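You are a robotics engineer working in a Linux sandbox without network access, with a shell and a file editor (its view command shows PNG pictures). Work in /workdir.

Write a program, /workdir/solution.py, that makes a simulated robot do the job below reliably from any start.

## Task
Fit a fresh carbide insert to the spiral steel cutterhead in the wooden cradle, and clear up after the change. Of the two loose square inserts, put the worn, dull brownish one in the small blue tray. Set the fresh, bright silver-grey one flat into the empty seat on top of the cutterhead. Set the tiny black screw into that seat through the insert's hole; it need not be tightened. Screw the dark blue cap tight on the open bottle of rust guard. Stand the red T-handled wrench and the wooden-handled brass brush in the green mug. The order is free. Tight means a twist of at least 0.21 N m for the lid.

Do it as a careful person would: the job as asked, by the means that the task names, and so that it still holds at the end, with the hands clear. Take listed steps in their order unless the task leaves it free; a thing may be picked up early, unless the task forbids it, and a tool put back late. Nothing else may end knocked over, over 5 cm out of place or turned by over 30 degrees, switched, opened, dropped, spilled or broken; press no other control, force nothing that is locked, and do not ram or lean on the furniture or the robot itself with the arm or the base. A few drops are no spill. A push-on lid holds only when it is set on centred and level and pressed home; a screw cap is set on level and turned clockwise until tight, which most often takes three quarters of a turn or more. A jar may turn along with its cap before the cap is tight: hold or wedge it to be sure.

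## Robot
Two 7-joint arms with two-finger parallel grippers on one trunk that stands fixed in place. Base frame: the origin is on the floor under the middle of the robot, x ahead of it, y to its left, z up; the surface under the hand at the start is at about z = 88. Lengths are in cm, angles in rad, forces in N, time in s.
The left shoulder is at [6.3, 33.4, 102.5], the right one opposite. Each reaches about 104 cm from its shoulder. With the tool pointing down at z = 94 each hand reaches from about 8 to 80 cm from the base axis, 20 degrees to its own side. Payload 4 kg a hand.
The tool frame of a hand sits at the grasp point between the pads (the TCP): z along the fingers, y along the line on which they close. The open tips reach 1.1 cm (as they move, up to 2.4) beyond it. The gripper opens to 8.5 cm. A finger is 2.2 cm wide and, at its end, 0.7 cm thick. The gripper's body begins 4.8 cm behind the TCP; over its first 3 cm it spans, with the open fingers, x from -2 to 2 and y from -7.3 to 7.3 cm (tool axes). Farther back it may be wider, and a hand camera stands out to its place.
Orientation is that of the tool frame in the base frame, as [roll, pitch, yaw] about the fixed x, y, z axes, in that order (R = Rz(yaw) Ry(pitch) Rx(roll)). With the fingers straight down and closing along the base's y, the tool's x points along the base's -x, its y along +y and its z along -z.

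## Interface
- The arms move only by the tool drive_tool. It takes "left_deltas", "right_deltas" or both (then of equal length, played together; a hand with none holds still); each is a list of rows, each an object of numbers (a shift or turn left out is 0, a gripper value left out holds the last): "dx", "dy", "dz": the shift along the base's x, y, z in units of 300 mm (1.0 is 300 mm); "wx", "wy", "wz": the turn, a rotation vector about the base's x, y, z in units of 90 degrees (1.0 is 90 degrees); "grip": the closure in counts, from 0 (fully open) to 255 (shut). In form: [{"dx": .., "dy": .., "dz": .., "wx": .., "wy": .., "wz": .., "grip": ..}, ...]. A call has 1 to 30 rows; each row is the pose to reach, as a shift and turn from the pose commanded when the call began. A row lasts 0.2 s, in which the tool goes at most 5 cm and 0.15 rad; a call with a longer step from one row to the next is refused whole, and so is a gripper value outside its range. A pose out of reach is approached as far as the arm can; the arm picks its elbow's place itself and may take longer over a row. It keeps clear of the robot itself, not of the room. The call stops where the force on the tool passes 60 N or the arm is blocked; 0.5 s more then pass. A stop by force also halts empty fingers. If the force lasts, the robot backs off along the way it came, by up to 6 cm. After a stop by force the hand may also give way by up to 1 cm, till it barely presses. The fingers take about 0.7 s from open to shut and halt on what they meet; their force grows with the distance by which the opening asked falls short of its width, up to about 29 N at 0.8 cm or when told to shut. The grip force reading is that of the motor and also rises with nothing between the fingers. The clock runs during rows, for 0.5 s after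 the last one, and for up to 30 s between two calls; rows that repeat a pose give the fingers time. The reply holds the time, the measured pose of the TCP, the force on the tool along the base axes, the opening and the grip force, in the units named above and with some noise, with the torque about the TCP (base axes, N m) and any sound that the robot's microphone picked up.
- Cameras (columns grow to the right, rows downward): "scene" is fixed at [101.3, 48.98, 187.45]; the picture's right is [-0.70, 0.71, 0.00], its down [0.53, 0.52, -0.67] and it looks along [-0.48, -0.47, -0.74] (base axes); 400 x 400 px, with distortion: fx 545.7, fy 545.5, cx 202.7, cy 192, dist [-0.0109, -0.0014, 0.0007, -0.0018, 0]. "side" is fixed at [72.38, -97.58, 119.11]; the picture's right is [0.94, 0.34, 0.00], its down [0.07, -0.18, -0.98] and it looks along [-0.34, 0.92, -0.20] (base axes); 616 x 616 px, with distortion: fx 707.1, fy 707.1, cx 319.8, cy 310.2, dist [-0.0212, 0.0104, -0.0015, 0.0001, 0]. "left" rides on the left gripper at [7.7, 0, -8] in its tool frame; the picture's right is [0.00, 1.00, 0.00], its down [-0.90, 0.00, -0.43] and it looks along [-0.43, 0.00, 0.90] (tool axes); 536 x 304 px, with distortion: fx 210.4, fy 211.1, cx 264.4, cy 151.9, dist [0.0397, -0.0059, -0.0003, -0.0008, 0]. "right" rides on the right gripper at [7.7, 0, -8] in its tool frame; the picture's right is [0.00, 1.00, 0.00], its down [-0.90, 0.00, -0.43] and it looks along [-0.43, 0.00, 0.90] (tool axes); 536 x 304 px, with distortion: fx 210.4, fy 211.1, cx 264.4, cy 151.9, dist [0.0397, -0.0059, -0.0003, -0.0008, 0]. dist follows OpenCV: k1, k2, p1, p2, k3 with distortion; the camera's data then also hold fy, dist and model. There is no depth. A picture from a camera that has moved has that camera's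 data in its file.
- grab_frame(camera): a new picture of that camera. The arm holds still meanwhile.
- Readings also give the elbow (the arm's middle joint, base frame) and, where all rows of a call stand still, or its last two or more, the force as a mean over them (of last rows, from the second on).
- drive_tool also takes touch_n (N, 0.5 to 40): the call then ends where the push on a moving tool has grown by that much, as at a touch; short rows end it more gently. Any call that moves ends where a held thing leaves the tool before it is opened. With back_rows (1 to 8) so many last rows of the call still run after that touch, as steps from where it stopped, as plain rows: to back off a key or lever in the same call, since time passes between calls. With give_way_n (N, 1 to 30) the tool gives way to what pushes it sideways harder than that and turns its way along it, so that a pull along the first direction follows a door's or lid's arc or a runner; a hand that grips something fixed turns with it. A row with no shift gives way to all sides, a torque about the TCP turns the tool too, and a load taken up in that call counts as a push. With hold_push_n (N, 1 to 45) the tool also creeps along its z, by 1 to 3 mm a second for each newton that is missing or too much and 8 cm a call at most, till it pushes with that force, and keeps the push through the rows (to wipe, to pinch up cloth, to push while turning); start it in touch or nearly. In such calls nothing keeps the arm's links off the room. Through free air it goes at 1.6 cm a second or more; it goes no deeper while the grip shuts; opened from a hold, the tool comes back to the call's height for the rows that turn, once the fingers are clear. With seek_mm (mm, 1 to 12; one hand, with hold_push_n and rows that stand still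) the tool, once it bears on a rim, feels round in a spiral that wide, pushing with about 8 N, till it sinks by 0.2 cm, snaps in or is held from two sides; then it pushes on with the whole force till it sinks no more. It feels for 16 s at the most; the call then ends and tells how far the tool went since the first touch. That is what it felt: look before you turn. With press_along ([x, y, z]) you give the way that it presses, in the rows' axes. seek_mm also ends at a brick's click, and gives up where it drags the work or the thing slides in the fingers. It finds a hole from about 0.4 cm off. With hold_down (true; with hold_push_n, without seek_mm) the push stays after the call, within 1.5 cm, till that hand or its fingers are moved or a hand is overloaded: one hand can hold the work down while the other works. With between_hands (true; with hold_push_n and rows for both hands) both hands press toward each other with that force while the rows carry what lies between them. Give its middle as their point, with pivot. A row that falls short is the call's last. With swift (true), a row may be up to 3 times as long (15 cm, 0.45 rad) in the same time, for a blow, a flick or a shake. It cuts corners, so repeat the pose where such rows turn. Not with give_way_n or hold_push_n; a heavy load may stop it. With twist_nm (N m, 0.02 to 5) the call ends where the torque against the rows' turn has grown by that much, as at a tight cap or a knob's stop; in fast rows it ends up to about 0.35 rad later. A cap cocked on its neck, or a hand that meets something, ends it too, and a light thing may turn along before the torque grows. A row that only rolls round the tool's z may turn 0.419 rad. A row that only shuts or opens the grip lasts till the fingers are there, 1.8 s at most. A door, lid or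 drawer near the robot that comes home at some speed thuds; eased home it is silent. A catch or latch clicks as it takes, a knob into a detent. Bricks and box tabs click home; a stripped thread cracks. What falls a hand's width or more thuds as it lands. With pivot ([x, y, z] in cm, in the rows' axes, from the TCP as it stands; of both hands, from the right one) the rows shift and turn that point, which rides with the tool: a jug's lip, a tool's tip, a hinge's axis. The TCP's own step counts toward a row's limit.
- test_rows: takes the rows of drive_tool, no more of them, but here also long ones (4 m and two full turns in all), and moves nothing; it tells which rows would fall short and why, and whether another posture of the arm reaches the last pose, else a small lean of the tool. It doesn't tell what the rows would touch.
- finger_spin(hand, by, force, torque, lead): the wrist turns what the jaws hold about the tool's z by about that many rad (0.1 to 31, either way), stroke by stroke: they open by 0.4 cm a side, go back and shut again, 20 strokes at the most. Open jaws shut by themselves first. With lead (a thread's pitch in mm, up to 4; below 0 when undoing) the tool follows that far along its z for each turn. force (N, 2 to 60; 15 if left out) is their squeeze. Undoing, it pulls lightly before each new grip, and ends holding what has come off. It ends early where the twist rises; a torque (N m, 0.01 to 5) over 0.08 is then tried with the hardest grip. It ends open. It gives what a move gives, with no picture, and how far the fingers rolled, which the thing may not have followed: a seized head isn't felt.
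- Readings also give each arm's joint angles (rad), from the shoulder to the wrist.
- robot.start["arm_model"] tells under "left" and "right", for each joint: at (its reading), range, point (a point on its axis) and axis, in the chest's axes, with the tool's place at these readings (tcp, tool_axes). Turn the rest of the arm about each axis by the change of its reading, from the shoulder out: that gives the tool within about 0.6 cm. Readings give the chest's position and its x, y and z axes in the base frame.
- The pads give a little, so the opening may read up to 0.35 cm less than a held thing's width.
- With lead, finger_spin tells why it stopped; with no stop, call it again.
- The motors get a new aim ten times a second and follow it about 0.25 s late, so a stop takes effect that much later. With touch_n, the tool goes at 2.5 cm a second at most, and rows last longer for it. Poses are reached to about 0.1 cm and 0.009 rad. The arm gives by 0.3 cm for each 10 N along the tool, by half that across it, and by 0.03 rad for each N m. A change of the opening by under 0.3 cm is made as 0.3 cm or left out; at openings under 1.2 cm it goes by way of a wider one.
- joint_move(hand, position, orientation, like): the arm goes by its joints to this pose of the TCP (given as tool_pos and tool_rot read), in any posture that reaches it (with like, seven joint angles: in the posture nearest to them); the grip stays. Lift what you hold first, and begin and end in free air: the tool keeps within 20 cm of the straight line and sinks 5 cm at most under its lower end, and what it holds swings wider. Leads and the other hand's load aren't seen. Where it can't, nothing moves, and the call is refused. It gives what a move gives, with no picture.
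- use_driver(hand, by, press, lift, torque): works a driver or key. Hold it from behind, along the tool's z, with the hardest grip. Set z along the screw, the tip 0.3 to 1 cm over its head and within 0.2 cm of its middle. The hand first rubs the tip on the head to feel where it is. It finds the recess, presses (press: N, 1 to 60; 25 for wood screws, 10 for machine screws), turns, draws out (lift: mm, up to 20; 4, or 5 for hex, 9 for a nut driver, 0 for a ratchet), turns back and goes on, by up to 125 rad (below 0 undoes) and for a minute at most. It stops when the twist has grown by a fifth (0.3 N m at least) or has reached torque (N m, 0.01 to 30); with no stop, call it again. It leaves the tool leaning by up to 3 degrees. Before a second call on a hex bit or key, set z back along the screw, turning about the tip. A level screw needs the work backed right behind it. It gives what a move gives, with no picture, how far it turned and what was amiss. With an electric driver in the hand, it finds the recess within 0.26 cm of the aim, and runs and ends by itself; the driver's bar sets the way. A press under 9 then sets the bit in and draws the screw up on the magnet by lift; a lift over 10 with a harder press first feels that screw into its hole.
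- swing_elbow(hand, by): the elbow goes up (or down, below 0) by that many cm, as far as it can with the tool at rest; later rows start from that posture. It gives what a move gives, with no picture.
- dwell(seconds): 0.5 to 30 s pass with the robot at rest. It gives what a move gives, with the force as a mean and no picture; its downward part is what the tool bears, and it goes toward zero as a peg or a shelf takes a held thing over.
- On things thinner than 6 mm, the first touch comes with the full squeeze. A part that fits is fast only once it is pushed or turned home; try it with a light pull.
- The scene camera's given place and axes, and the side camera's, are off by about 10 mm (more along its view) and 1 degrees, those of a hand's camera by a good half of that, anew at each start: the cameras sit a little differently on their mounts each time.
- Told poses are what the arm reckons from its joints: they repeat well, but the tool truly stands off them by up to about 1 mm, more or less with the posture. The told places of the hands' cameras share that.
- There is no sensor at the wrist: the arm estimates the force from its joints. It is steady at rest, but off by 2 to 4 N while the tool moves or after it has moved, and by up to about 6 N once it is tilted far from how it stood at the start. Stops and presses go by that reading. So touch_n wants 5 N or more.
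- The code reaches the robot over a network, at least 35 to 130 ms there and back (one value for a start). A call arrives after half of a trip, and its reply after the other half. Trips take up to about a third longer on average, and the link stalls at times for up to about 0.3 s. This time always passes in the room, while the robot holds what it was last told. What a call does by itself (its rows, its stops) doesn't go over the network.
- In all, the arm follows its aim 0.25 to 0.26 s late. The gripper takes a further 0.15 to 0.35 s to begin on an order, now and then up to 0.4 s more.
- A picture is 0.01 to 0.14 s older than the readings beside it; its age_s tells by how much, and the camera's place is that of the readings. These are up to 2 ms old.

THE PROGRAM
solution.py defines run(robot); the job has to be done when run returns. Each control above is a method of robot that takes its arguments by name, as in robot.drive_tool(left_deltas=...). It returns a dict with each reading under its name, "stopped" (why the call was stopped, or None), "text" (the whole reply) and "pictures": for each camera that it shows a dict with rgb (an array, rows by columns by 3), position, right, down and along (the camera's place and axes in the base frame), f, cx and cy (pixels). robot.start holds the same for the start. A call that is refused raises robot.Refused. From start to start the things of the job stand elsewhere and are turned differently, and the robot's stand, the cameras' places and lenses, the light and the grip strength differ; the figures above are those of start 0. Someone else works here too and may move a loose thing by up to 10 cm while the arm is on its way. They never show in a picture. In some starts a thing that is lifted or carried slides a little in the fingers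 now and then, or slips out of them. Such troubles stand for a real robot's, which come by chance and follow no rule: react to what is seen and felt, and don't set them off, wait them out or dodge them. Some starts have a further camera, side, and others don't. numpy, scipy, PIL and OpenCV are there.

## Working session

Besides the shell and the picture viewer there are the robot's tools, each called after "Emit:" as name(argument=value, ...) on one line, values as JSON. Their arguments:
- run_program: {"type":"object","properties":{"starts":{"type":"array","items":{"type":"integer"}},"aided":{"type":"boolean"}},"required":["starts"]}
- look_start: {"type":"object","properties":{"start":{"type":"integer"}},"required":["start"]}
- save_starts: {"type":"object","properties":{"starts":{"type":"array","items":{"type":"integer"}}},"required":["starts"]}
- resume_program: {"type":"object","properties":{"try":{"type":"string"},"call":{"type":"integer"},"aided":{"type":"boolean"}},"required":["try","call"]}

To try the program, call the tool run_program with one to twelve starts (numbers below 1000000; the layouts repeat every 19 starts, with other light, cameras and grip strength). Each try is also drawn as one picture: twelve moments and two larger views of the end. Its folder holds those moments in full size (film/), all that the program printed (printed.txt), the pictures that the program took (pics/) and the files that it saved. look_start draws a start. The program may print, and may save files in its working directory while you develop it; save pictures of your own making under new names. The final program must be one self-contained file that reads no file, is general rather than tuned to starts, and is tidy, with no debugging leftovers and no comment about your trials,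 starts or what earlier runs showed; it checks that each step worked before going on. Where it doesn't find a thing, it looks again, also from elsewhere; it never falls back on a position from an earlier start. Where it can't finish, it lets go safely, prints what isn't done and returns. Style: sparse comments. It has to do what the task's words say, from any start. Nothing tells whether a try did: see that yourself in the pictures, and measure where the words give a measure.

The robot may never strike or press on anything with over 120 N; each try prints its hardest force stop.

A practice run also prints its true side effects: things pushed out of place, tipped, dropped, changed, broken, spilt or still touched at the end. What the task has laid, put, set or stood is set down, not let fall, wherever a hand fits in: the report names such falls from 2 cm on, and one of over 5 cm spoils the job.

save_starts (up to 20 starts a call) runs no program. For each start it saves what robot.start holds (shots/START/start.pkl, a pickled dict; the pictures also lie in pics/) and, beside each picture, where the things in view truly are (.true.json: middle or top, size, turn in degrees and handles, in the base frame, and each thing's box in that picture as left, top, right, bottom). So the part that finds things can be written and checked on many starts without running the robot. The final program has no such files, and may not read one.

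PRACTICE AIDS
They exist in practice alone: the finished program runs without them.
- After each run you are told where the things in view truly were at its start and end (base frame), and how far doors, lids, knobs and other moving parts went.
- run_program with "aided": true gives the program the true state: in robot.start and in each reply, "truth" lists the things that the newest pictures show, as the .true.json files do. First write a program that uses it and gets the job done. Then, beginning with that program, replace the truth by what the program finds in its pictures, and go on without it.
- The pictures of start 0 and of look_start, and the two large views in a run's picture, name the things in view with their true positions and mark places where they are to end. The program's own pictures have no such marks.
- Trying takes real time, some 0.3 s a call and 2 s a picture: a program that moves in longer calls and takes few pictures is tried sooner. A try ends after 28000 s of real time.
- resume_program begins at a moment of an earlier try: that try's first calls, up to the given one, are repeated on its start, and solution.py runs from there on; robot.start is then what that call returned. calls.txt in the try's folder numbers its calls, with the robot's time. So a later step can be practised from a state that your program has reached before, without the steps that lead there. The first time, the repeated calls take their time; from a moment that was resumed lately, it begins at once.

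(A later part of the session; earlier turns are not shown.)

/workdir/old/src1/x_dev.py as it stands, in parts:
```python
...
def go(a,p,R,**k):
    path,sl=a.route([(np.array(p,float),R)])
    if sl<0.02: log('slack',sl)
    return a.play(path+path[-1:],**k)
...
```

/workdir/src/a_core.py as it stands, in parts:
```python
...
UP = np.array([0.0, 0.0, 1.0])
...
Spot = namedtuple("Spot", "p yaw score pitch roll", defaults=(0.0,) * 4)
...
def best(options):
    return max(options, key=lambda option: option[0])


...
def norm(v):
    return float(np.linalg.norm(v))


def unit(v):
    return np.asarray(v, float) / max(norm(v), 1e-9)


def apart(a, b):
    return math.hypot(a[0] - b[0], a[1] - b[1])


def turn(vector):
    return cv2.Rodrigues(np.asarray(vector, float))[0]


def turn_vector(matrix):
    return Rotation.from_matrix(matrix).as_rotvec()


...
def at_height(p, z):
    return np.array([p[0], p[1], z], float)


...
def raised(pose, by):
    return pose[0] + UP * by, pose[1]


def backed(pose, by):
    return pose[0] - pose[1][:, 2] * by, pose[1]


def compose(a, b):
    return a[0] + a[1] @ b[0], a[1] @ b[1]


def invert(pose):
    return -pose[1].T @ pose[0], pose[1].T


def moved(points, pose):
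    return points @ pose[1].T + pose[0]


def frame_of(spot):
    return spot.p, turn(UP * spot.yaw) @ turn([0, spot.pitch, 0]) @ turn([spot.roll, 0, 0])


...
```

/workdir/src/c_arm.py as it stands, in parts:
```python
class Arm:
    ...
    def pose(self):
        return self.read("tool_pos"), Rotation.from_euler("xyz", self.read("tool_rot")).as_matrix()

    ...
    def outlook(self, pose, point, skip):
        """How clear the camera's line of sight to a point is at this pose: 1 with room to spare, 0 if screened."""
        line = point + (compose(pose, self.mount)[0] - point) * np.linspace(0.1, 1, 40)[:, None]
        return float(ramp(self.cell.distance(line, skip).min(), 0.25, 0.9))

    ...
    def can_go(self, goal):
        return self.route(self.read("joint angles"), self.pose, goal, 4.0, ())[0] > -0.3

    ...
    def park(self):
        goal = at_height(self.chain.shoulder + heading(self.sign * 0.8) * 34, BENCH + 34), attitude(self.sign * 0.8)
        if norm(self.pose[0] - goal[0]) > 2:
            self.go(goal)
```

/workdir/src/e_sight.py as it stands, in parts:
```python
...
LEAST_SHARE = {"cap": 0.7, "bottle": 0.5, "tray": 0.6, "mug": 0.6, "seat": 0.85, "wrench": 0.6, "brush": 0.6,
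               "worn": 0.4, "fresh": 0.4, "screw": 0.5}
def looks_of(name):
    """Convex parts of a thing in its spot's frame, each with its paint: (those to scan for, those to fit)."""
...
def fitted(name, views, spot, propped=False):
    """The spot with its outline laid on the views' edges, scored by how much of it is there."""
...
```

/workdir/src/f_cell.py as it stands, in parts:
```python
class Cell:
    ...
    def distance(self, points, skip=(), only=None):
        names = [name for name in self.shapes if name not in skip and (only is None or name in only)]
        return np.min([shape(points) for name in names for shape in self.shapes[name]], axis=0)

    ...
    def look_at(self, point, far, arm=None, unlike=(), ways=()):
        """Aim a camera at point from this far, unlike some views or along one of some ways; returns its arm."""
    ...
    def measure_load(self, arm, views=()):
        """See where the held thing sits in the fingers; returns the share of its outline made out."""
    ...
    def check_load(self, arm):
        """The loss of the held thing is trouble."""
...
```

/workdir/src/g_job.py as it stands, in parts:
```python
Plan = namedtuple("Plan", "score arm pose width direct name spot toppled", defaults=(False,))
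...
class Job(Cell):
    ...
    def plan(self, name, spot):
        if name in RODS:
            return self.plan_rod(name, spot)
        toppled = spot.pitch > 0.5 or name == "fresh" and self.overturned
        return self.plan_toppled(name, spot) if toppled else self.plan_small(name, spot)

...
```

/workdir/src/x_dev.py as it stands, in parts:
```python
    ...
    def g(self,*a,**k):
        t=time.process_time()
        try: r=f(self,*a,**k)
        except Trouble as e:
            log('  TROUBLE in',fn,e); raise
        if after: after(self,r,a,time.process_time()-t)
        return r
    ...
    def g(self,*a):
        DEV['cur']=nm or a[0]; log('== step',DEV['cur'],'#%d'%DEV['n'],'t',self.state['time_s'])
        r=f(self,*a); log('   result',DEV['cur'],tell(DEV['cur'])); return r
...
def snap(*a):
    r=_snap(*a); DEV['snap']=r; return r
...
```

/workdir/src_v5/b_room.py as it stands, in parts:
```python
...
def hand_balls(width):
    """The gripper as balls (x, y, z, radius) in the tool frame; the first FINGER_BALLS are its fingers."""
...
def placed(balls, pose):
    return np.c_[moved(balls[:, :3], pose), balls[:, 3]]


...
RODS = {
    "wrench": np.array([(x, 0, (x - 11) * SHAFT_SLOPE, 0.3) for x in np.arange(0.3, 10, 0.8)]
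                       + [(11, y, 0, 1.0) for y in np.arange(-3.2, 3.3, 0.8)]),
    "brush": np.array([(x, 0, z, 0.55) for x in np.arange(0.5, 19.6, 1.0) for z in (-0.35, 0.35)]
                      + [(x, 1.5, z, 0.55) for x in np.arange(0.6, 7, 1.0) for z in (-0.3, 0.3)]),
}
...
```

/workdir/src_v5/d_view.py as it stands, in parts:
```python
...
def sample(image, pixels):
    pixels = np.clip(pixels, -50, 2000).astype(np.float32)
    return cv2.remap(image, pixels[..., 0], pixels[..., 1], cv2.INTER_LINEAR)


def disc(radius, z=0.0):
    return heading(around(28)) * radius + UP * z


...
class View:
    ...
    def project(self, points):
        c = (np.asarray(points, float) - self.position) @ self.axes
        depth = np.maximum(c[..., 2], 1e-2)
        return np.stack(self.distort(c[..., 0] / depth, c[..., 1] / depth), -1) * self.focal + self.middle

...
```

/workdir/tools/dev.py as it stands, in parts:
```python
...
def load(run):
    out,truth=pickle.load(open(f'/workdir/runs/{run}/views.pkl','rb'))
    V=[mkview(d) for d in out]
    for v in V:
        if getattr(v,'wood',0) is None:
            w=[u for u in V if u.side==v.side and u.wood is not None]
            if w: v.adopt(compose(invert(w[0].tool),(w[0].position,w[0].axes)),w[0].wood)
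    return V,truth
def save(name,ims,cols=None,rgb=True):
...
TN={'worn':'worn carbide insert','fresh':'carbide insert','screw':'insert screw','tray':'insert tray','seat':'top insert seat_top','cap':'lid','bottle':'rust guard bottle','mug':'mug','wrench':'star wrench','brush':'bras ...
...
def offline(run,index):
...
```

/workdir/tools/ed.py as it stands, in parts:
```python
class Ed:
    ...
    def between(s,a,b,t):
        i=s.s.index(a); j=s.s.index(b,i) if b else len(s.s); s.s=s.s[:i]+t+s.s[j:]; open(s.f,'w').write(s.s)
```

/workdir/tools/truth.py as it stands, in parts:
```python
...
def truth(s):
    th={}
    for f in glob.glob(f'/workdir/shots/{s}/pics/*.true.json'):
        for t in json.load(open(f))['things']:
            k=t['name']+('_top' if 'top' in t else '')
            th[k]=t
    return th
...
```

```bash
cd /workdir; cut -c1-175 runs/056_start70/log.txt | grep -v "stopped in row .* touch" | sed -n '/step brush/,$p' | head -40; echo; grep -B6 -A3 "moved mug" runs/056_start78/log.txt | cut -c1-175; echo; grep -B3 -A3 "out of reach" runs/056_start76/log.txt | cut -c1-175;  grep "seat.*err" runs/056_start70/log.txt | cut -c1-120; grep "result\|confirm" runs/056_start70/log.txt | cut -c1-170
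```

```text
== step brush #221 t 470.4
  sight brush v54 score 0.71 at [60.  -3.6 88.9] ypr [  92.    0. -180.] err [-0.03  2.45  0.  ] 0 tilt 90 z [88.0, 89.8] BIG
  sight brush v55 score 0.80 at [60.  -3.6 88.9] ypr [  92.    0. -180.] err [-0.04  2.4   0.  ] 0 tilt 90 z [88.0, 89.8] BIG
  plan brush left 0.46 True [60.   9.5 91. ] yaw -84 lean 39 cpu 1.18
  feel False left #228 t 488.0 [59.92  9.52 91.  ] F [3.6 1.7 0.6] open 2.29 0.0
  took left #231 t 492.1 [60.22 10.37 93.68] F [ 3.9  1.2 -1.9] open 1.18 42.9
  sight mug v56 score 0.91 at [33.4 28.5] yaw 18 err [0.18 0.09] 1
  load brush v58 share 0.68 [9.32 0.04 9.96] pitch -37.5 err [-1.91 -0.03 -1.31] tilt 90 open 1.18 42.2
  feel True left #239 t 512.7 [ 32.29  31.81 104.5 ] F [ 1.9  2.2 -0.5] open 1.18 42.7
  route merit left -7.06 [ 32.4  31.9 114.4] yaw 105 lean 52 -> [ 30.1  27.6 114.4] yaw -124 lean 53
   REFUSED joint_move joint_move was refused: it found no way there; nothing moved
  reset left [-0.19  0.21  0.01  1.   -0.    1.94  0.01]
  route merit left -4.71 [ 43.3  40.5 124. ] yaw 11 lean 0 -> [ 30.1  27.6 114.4] yaw -124 lean 53
   !! moved carbide insert [53.2, 7.0, 95.4] -> [52.8, 7.0, 95.4] yaw 72.0 72.0 tilt 0
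   !! moved insert screw [53.1, 7.0, 95.5] -> [52.8, 7.0, 95.5] yaw 162.0 162.0 tilt 0
  feel True left #248 t 536.9 [59.86  9.82 92.73] F [ 4.3  0.2 -0.4] open 1.18 42.7
== step brush #250 t 540.0
  sight brush v59 NONE true {'centre': [61.3, 4.3, 88.9], 'yaw': -81.0, 'tilt': 90, 'foot_top_z': [88.0, 89.8]}
  raised elbow left 3.21 -> 0.36 [-0.43  0.87 -0.21  1.38 -0.93  1.44  2.23]
  locate brush 3 score 0.90 at [62.1 -5.7 88.9] ypr [ 99.   0. 180.] err [-0.01 -0.02  0.  ] 0 tilt 90 z [88.0, 89.8] cpu 1.97
  sight brush v63 score 0.82 at [62.2 -5.7 88.9] ypr [ 99.   0. 180.] err [0.03 0.04 0.  ] 0 tilt 90 z [88.0, 89.8]
  sight brush v64 score 0.72 at [62.3 -5.8 88.9] ypr [ 99.   0. 180.] err [ 0.08 -0.09  0.  ] 0 tilt 90 z [88.0, 89.8]
  plan brush left 0.31 True [60.6  7.2 91. ] yaw 104 lean 39 cpu 4.41
  feel False left #268 t 571.3 [60.66  7.17 91.07] F [4.7 5.  0.8] open 2.29 0.1
  took left #271 t 575.6 [60.76  8.18 93.69] F [ 4.3  1.3 -2.9] open 1.18 43.0
  sight mug v65 score 0.95 at [33.3 28.6] yaw 18 err [0.08 0.1 ] 1
  load brush v67 share 0.58 [-9.33 -0.02  9.55] pitch -36.19 err [0.04 0.07 0.  ] tilt 90 open 1.18 42.7
  feel False left #279 t 597.4 [ 32.08  31.08 104.13] F [ 2.7  4.5 -0.5] open 1.18 42.8
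  feel True left #281 t 602.6 [ 32.07  31.24 101.89] F [4.3 2.8 0.9] open 1.18 42.5
  standing brush 1.0 foot [-0.4  -0.69 -8.6 ] lean 4.0
   result brush {'centre': [32.0, 28.9, 98.7], 'yaw': 16.0, 'tilt': 90, 'foot_top_z': [88.7, 108.7]}
end # 287 t 617.9 cpu 41.25 views 70

  confirm cap v18 share 0.78 off [ 0.02 -0.01]
   result cap {'centre': [26.3, -17.7, 103.8], 'yaw': 22.0, 'tilt': 0, 'foot_top_z': [103.0, 104.6]}
== step worn #63 t 155.4
  reset left [-0.19  0.2   0.02  1.   -0.    1.94  0.01]
  reset right [-0.21  0.21 -0.01  0.99 -0.    1.94 -0.  ]
  sight worn v19 score 0.91 at [31.  19.6] yaw 50 err [0.03 0.02] -0
   !! moved mug [31.0, 12.2, 92.7] -> [30.8, 11.7, 92.8] yaw -179.0 179.0 tilt 0
  sight worn v20 score 0.77 at [31.  19.6] yaw 49 err [0.03 0.01] -1
  plan worn right 0.42 True [31.  19.6 90.4] yaw 49 lean 0 cpu 0.34
   # 78 drive_tool 189.1 ['stopped in row 11 (right hand): touch']

  sight screw v44 score 0.89 at [ 46.1 -19.1] yaw 0 err [0.01 0.01] 0
  locate screw 1 score 0.81 at [ 44.  -12.8] yaw 0 err [-0.1  -0.03] -0 cpu 0.19
  sight screw v45 score 0.81 at [ 44.  -12.8] yaw 0 err [-0.1  -0.03] -0
   # 164 drive_tool 327.1 ['right hand out of reach, approached as far as the arm can: row 6 (row 6: joint 6 at its end (1 is at the shoulder); short by 3.1 cm and 0.0 rad)']
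  reset right [-0.21  0.21 -0.01  1.    0.    1.94  0.  ]
  inspect [ 44.08 -12.83  88.77] score 0.92 pitch 0.0 yaw 0.0 {'centre': [44.1, -12.8, 88.4], 'yaw': 161.0, 'tilt': 0, 'foot_top_z': [88.0, 88.8]} cpu 0.93
  sight screw v49 score 0.91 at [ 44.  -12.9] yaw 0 err [-0.1  -0.07] -0
  locate seat 12 score 0.95 at [52.9  7. ] yaw -18 err [-0.06 -0.01] 0 cpu 3.92
  sight seat v27 score 1.00 at [52.9  7. ] yaw -18 err [-0.02  0.05] 0
  sight seat v29 score 1.00 at [52.9  7.1] yaw -18 err [-0.03  0.05] 0
  sight seat v38 score 0.97 at [52.9  7. ] yaw -18 err [-0.03  0.04] 0
  sight seat v40 score 0.99 at [52.9  7. ] yaw -18 err [-0.04  0.02] 0
  confirm cap v18 share 0.64 off [0.24 0.1 ]
   result cap {'centre': [27.1, -35.4, 103.8], 'yaw': 0.0, 'tilt': 0, 'foot_top_z': [103.0, 104.6]}
  confirm worn v23 share 1.0 off [ 0.05 -0.01]
   result worn {'centre': [71.3, -30.7, 88.5], 'yaw': 45.0, 'tilt': 0, 'foot_top_z': [88.4, 88.6]}
  confirm fresh v30 share 0.97 off [-0.  0.] seat off [0.22 0.03] {'centre': [53.1, 7.1, 95.4], 'yaw': 72.0, 'tilt': 0, 'foot_top_z': [95.2, 95.5]}
  confirm fresh v31 share 1.0 off [ 0.09 -0.02] seat off [ 0.09 -0.02] {'centre': [53.1, 7.1, 95.4], 'yaw': 72.0, 'tilt': 0, 'foot_top_z': [95.2, 95.5]}
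   result fresh {'centre': [53.1, 7.1, 95.4], 'yaw': 72.0, 'tilt': 0, 'foot_top_z': [95.2, 95.5]}
  confirm screw v41 share 0.67 off [ 0.05 -0.01] seat off [ 0.05 -0.01] {'centre': [52.9, 7.0, 95.5], 'yaw': 162.0, 'tilt': 0, 'foot_top_z': [95.2, 95.9]}
   result screw {'centre': [52.9, 7.0, 95.5], 'yaw': 162.0, 'tilt': 0, 'foot_top_z': [95.2, 95.9]}
   result wrench {'centre': [34.1, 28.2, 94.3], 'yaw': -16.0, 'tilt': 58, 'foot_top_z': [88.6, 99.9]}
   result brush {'centre': [32.0, 28.9, 98.7], 'yaw': 16.0, 'tilt': 90, 'foot_top_z': [88.7, 108.7]}
```

```bash
cd /workdir/tools; cat > u9.py <<'EOF'
from dev import *
job,V=offline('056_start78',20)
arm=job.arms[0]; print(job.spots['mug'])
for i in (19,20,21):
    v=V[i]; b=placed(hand_balls(v.opening),v.tool); g=job.distance(b[:,:3],only=('mug',))-b[:,3]; k=np.argsort(g)[:3]
    print(i,v.tool[0],g[k],hand_balls(v.opening)[k], v.truth.get('mug_top'))
v=V[20]; pose=at_height(v.tool[0],90.4),v.tool[1]
b=placed(hand_balls(2.3),pose); g=job.distance(b[:,:3],only=('mug',))-b[:,3]; k=np.argsort(g)[:3]; print(g[k],hand_balls(2.3)[k])
m=job.spots['mug'].p
for p in (V[19].tool,V[20].tool,pose):
    rim=moved(disc(3.9)+m,invert(p)); k=np.argsort(np.linalg.norm(rim[:,:2],axis=1))[:5]; print(rim[k])
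save('a',[V[19].rgb,V[20].rgb])
EOF
python3 u9.py; grep -n "moved" ../runs/0[23]*/log.txt | grep -v "lid\|screw\|insert\|wrench\|brush" | cut -c1-150 | head
```

```text
Spot(p=array([32.757, 12.161, 97.5  ]), yaw=np.float64(3.1415926535897927), score=0.9718004338394793, pitch=np.float64(0.0), roll=np.float64(0.0))
19 [31.21 19.51 95.88] [0.829 0.838 0.867] [[-0.55   2.465 -1.841  0.85 ]
 [-1.3    1.865 -2.241  0.7  ]
 [-0.55   3.715 -2.741  0.75 ]] {'name': 'mug', 'top': [32.8, 12.2, 88.7], 'size': [5.1, 5.1], 'yaw': -179.0}
20 [31.02 19.6  92.38] [-0.256 -0.178  0.047] [[-0.55   4.382 -4.16   0.75 ]
 [-0.55   5.069 -5.622  0.75 ]
 [-0.55   3.715 -2.741  0.75 ]] {'name': 'mug', 'top': [32.6, 11.7, 88.7], 'size': [5.1, 5.1], 'yaw': 179.0}
21 [30.9  19.66 93.12] [-0.212  0.245  0.32 ] [[-0.55   4.075 -4.064  0.75 ]
 [-0.55   3.29  -2.713  0.75 ]
 [-0.55   4.884 -5.456  0.75 ]] {'name': 'mug', 'top': [32.5, 11.3, 88.7], 'size': [5.1, 5.1], 'yaw': 176.0}
[-0.595 -0.478 -0.468] [[-0.55   5.734 -7.033  0.75 ]
 [-0.55   5.063 -5.616  0.75 ]
 [ 0.     2.2   -7.3    2.6  ]]
[[-2.613  2.505 -1.601]
 [-2.06   3.18  -1.598]
 [-3.303  1.969 -1.602]
 [-1.671  3.962 -1.595]
 [-4.095  1.6   -1.603]]
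[[-2.227  2.999 -5.123]
 [-2.976  2.551 -5.124]
 [-1.596  3.603 -5.121]
 [-3.807  2.28  -5.126]
 [-1.116  4.332 -5.12 ]]
[[-2.223  3.    -7.103]
 [-2.972  2.552 -7.104]
 [-1.592  3.604 -7.101]
 [-3.803  2.281 -7.106]
 [-1.112  4.334 -7.1  ]]
../runs/022_start10/log.txt:93:   !! moved mug [27.3, 41.4, 92.9] -> [27.1, 41.2, 92.7] yaw -9.0 -9.0 tilt 0
../runs/027_start1/log.txt:132:   REFUSED joint_move it found no way there; nothing moved
../runs/027_start5/log.txt:31:   !! moved rust guard bottle [33.6, -40.0, 96.2] -> [33.6, -40.3, 96.2] yaw 57.0 57.0 tilt 0
../runs/029_start7/log.txt:33:   !! moved polishing block [53.4, -21.0, 89.6] -> [53.5, -21.8, 89.6] yaw -5.0 -7.0 tilt 0
```

```bash
cd /workdir/tools; cat > u6.py <<'EOF'
from ed import *
R=Ed('e_sight.py')
R.between('def swung_fit','def handle_yaw','''def slid_fit(name, views, spot):
    """The spot of a lying tool that may have been shifted along its length."""
    spots = [fitted(name, views, spot._replace(p=spot.p + frame_of(spot)[1][:, 0] * slide)) for slide in np.arange(-6, 7)]
    return best((each.score - 0.04 * min(norm(each.p - spot.p), 1.5), each) for each in spots)[1]


def swung_fit(name, views, frame, tool):
    """The frame of a held tool that may have slid or swung between the pads, and the share of its outline seen."""
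    along, across = frame[1][:, 0], unit(np.cross(frame[1][:, 0], tool[1][:, 1]))
    pads = frame[0] + along * ((backed(tool, -1.5)[0] - frame[0]) @ along), np.array([along, np.cross(across, along), across]).T
    inside, options = compose(invert(pads), frame), []
    parts = [(paint, moved(corners, inside)) for paint, corners in looks_of(name)[1]]
    for swing, slide in product(np.arange(-4, 5) * 0.15, np.arange(-2, 3) * 1.4):
        start = compose(pads, (np.array([slide, 0, 0]), turn([0, swing, 0])))
        pivot, share = snap(views, parts, start, (1, 0.1, 0.5, 0.1, 0.1, 0), (10, 6, 4, 3, 2))
        found = compose(pivot, inside)
        in_sight = sum(sample(view.free, view.project(placed(RODS[name], found)[None, :, :3])).mean() for view in views)
        options.append((share * math.sqrt(in_sight) - 0.3 * abs(swing) - 0.025 * norm(pivot[0] - pads[0]), found, share))
    return best(options)[1:]


''')
EOF
python3 u6.py; cat > u7.py <<'EOF'
from dev import *
import glob
n=m=0
for d in sorted(glob.glob('/workdir/runs/056_*')+glob.glob('/workdir/runs/049_*')):
    run=os.path.basename(d); V,T=load(run)
    for i,h in enumerate(V):
        nm=h.tag.split()[-1]
        if h.tag.startswith('measure_load') and h.held in RODS:
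            fr=compose(h.tool,h.grasp); t=time.time(); n+=1
            f,s=swung_fit(h.held,[h,V[i-1]],fr,h.tool)
            if norm(f[0]-fr[0])>0.7: print(run[-2:],i,h.held,'load %.2f'%s,'foot shift',fr[1].T@(f[0]-fr[0]),'turn %.0f'%math.degrees(norm(turn_vector(f[1]@fr[1].T))),'%.1fs'%(time.time()-t))
        if h.tag.startswith('sight') and nm in RODS and not(run.endswith('58') and i>60):
            k=Spot(*h.spots[nm]); a=fitted(nm,[h],k); b=slid_fit(nm,[h],k); m+=1
            if norm(a.p-b.p)>0.4:
                tr=h.truth.get(TN[nm]); e=[norm(moved(np.array([6,0,-0.05] if nm=='wrench' else [10,0.75,0]),frame_of(x))-tr['centre']) for x in (a,b)] if tr else ''
                print(run[-2:],i,nm,'sight %.2f -> %.2f'%(a.score,b.score),'shift %.1f'%norm(a.p-b.p),np.round(e,1) if tr else '')
print(n,m)
EOF
python3 u7.py
```

```text
58 59 brush sight 0.62 -> 0.64 shift 0.5 
62 42 wrench sight 0.06 -> 0.21 shift 5.3 
64 43 wrench sight 0.25 -> 0.98 shift 4.8 
64 51 wrench load 0.73 foot shift [ 0.073 -0.012  1.167] turn 9 0.8s
64 61 brush load 0.66 foot shift [0.229 0.096 1.375] turn 7 0.8s
66 114 brush load 0.80 foot shift [ 0.781 -3.817  0.04 ] turn 13 0.7s
66 117 brush load 0.81 foot shift [ 0.811 -3.8    0.056] turn 13 0.7s
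66 120 brush load 0.78 foot shift [ 0.778 -3.918  0.056] turn 13 0.8s
66 123 brush load 0.81 foot shift [ 0.697 -3.894  0.094] turn 13 0.8s
66 129 brush sight 0.79 -> 0.85 shift 0.5 
66 133 brush load 0.61 foot shift [ 0.63  -3.424  0.046] turn 10 0.7s
66 136 brush load 0.65 foot shift [ 0.688 -3.515  0.054] turn 10 0.7s
66 139 brush load 0.66 foot shift [ 0.358 -3.054  0.033] turn 9 0.7s
66 142 brush load 0.64 foot shift [ 0.521 -3.232  0.065] turn 10 0.7s
66 150 brush load 0.66 foot shift [ 0.286 -1.236  0.073] turn 6 0.8s
70 48 wrench load 0.94 foot shift [ 0.202 -0.004  1.056] turn 9 0.8s
70 54 brush sight 0.71 -> 0.90 shift 2.6 [2.5 0.1]
70 55 brush sight 0.80 -> 0.88 shift 2.6 [2.4 0.2]
70 58 brush load 0.74 foot shift [-2.741 -0.044 -0.025] turn 4 0.9s
70 59 brush sight 0.77 -> 0.90 shift 1.6 [1.5 0.1]
70 67 brush load 0.63 foot shift [ 0.744  0.024 -0.11 ] turn 4 0.8s
72 58 brush sight 0.87 -> 0.87 shift 0.5 [0.4 0.2]
72 62 brush load 0.69 foot shift [ 0.645 -0.021  1.197] turn 6 0.8s
78 59 brush load 0.73 foot shift [ 0.054 -0.079  0.855] turn 6 0.8s
62 148
```

```bash
cd /workdir/tools; cat > u6.py <<'EOF'
from ed import *
R=Ed('f_cell.py')
R('''        else:
            faint = name in RODS and known.score < 0.8
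            options = [(fitted(name, views, known), 0.42 if faint else LEAST_SHARE[name])]
        for spot, least in options:
            if spot.score > least and apart(spot.p, known.p) < 1.2:
''','''        elif name in RODS:
            options = [(slid_fit(name, views, known), 0.42 if known.score < 0.8 else LEAST_SHARE[name])]
        else:
            options = [(fitted(name, views, known), LEAST_SHARE[name])]
        for spot, least in options:
            if spot.score > least and (apart(spot.p, known.p) < 1.2 or name in RODS and spot.score > 0.85):
''')
R=Ed('g_job.py')
R.between('    @staticmethod\n    def access','    def plan_small','''    def misses_at(self, pose):
        return sum(norm(pose[0] - p) < 1.5 and norm(pose[1] - R) < 0.5 for p, R in self.misses)

    def access(self, arm, name, spot, pose, width):
        """How well the arm can come down to this grip on a small thing and see it on the way."""
        poses = [raised(pose, 0.5), backed(pose, 3), raised(backed(pose, 3), 2.5)]
        ease = arm.ease(poses, width, skip=(name,))
        if ease < -3:
            return ease
        screened = 1 - min(arm.outlook(each, spot.p, (name,)) for each in poses[1:])
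        return ease - 0.5 * (ease < 0.15) - 1.5 * screened - 0.25 * self.misses_at(pose)

''')
R('''            doubt = 0.7 * sum(norm(pose[0] - miss) < 1.5 for miss in self.misses)
            plans.append(Plan(ease - doubt, arm,''','''            plans.append(Plan(ease - 0.7 * self.misses_at(pose), arm,''')
R('''        arm, pose = plan.arm, plan.pose
        if name in ("worn", "fresh"):''','''        arm, pose = plan.arm, plan.pose
        self.misses.append(pose)
        if name in ("worn", "fresh"):''')
R('''                self.misses.append(pose[0])
''','')
R('''        self.check_load(arm)
        if name not in RODS:
            self.measure_load(arm)
''','''        self.check_load(arm)
        self.misses.pop()
        if name not in RODS:
            self.measure_load(arm)
''')
R('''            options.append((ease - 1.5 * max(0.0, 0.7 - room), pose))
''','''            turning = 0.05 * norm(pose[1] - arm.pose[1]) if arm.held else 0.0
            options.append((ease - 1.5 * max(0.0, 0.7 - room) - turning, pose))
''')
R('''            arm.go((pose[0] + inward + UP * 12, pose[1]))
            self.look_at(''','''            above = pose[0] + inward + UP * 12, pose[1]
            if not arm.can_go(above):
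                arm.other.park()
            arm.go(above)
            self.look_at(''')
R("            if ease < -0.3:\n                break\n            inward","            if ease < -0.45:\n                break\n            inward")
EOF
python3 u6.py; cd ..; tools/build.sh src/x_dev.py; cat > tools/res.py <<'EOF'
import sys,glob,pickle,numpy as np
EOF
```

```text
1919 solution.py
```

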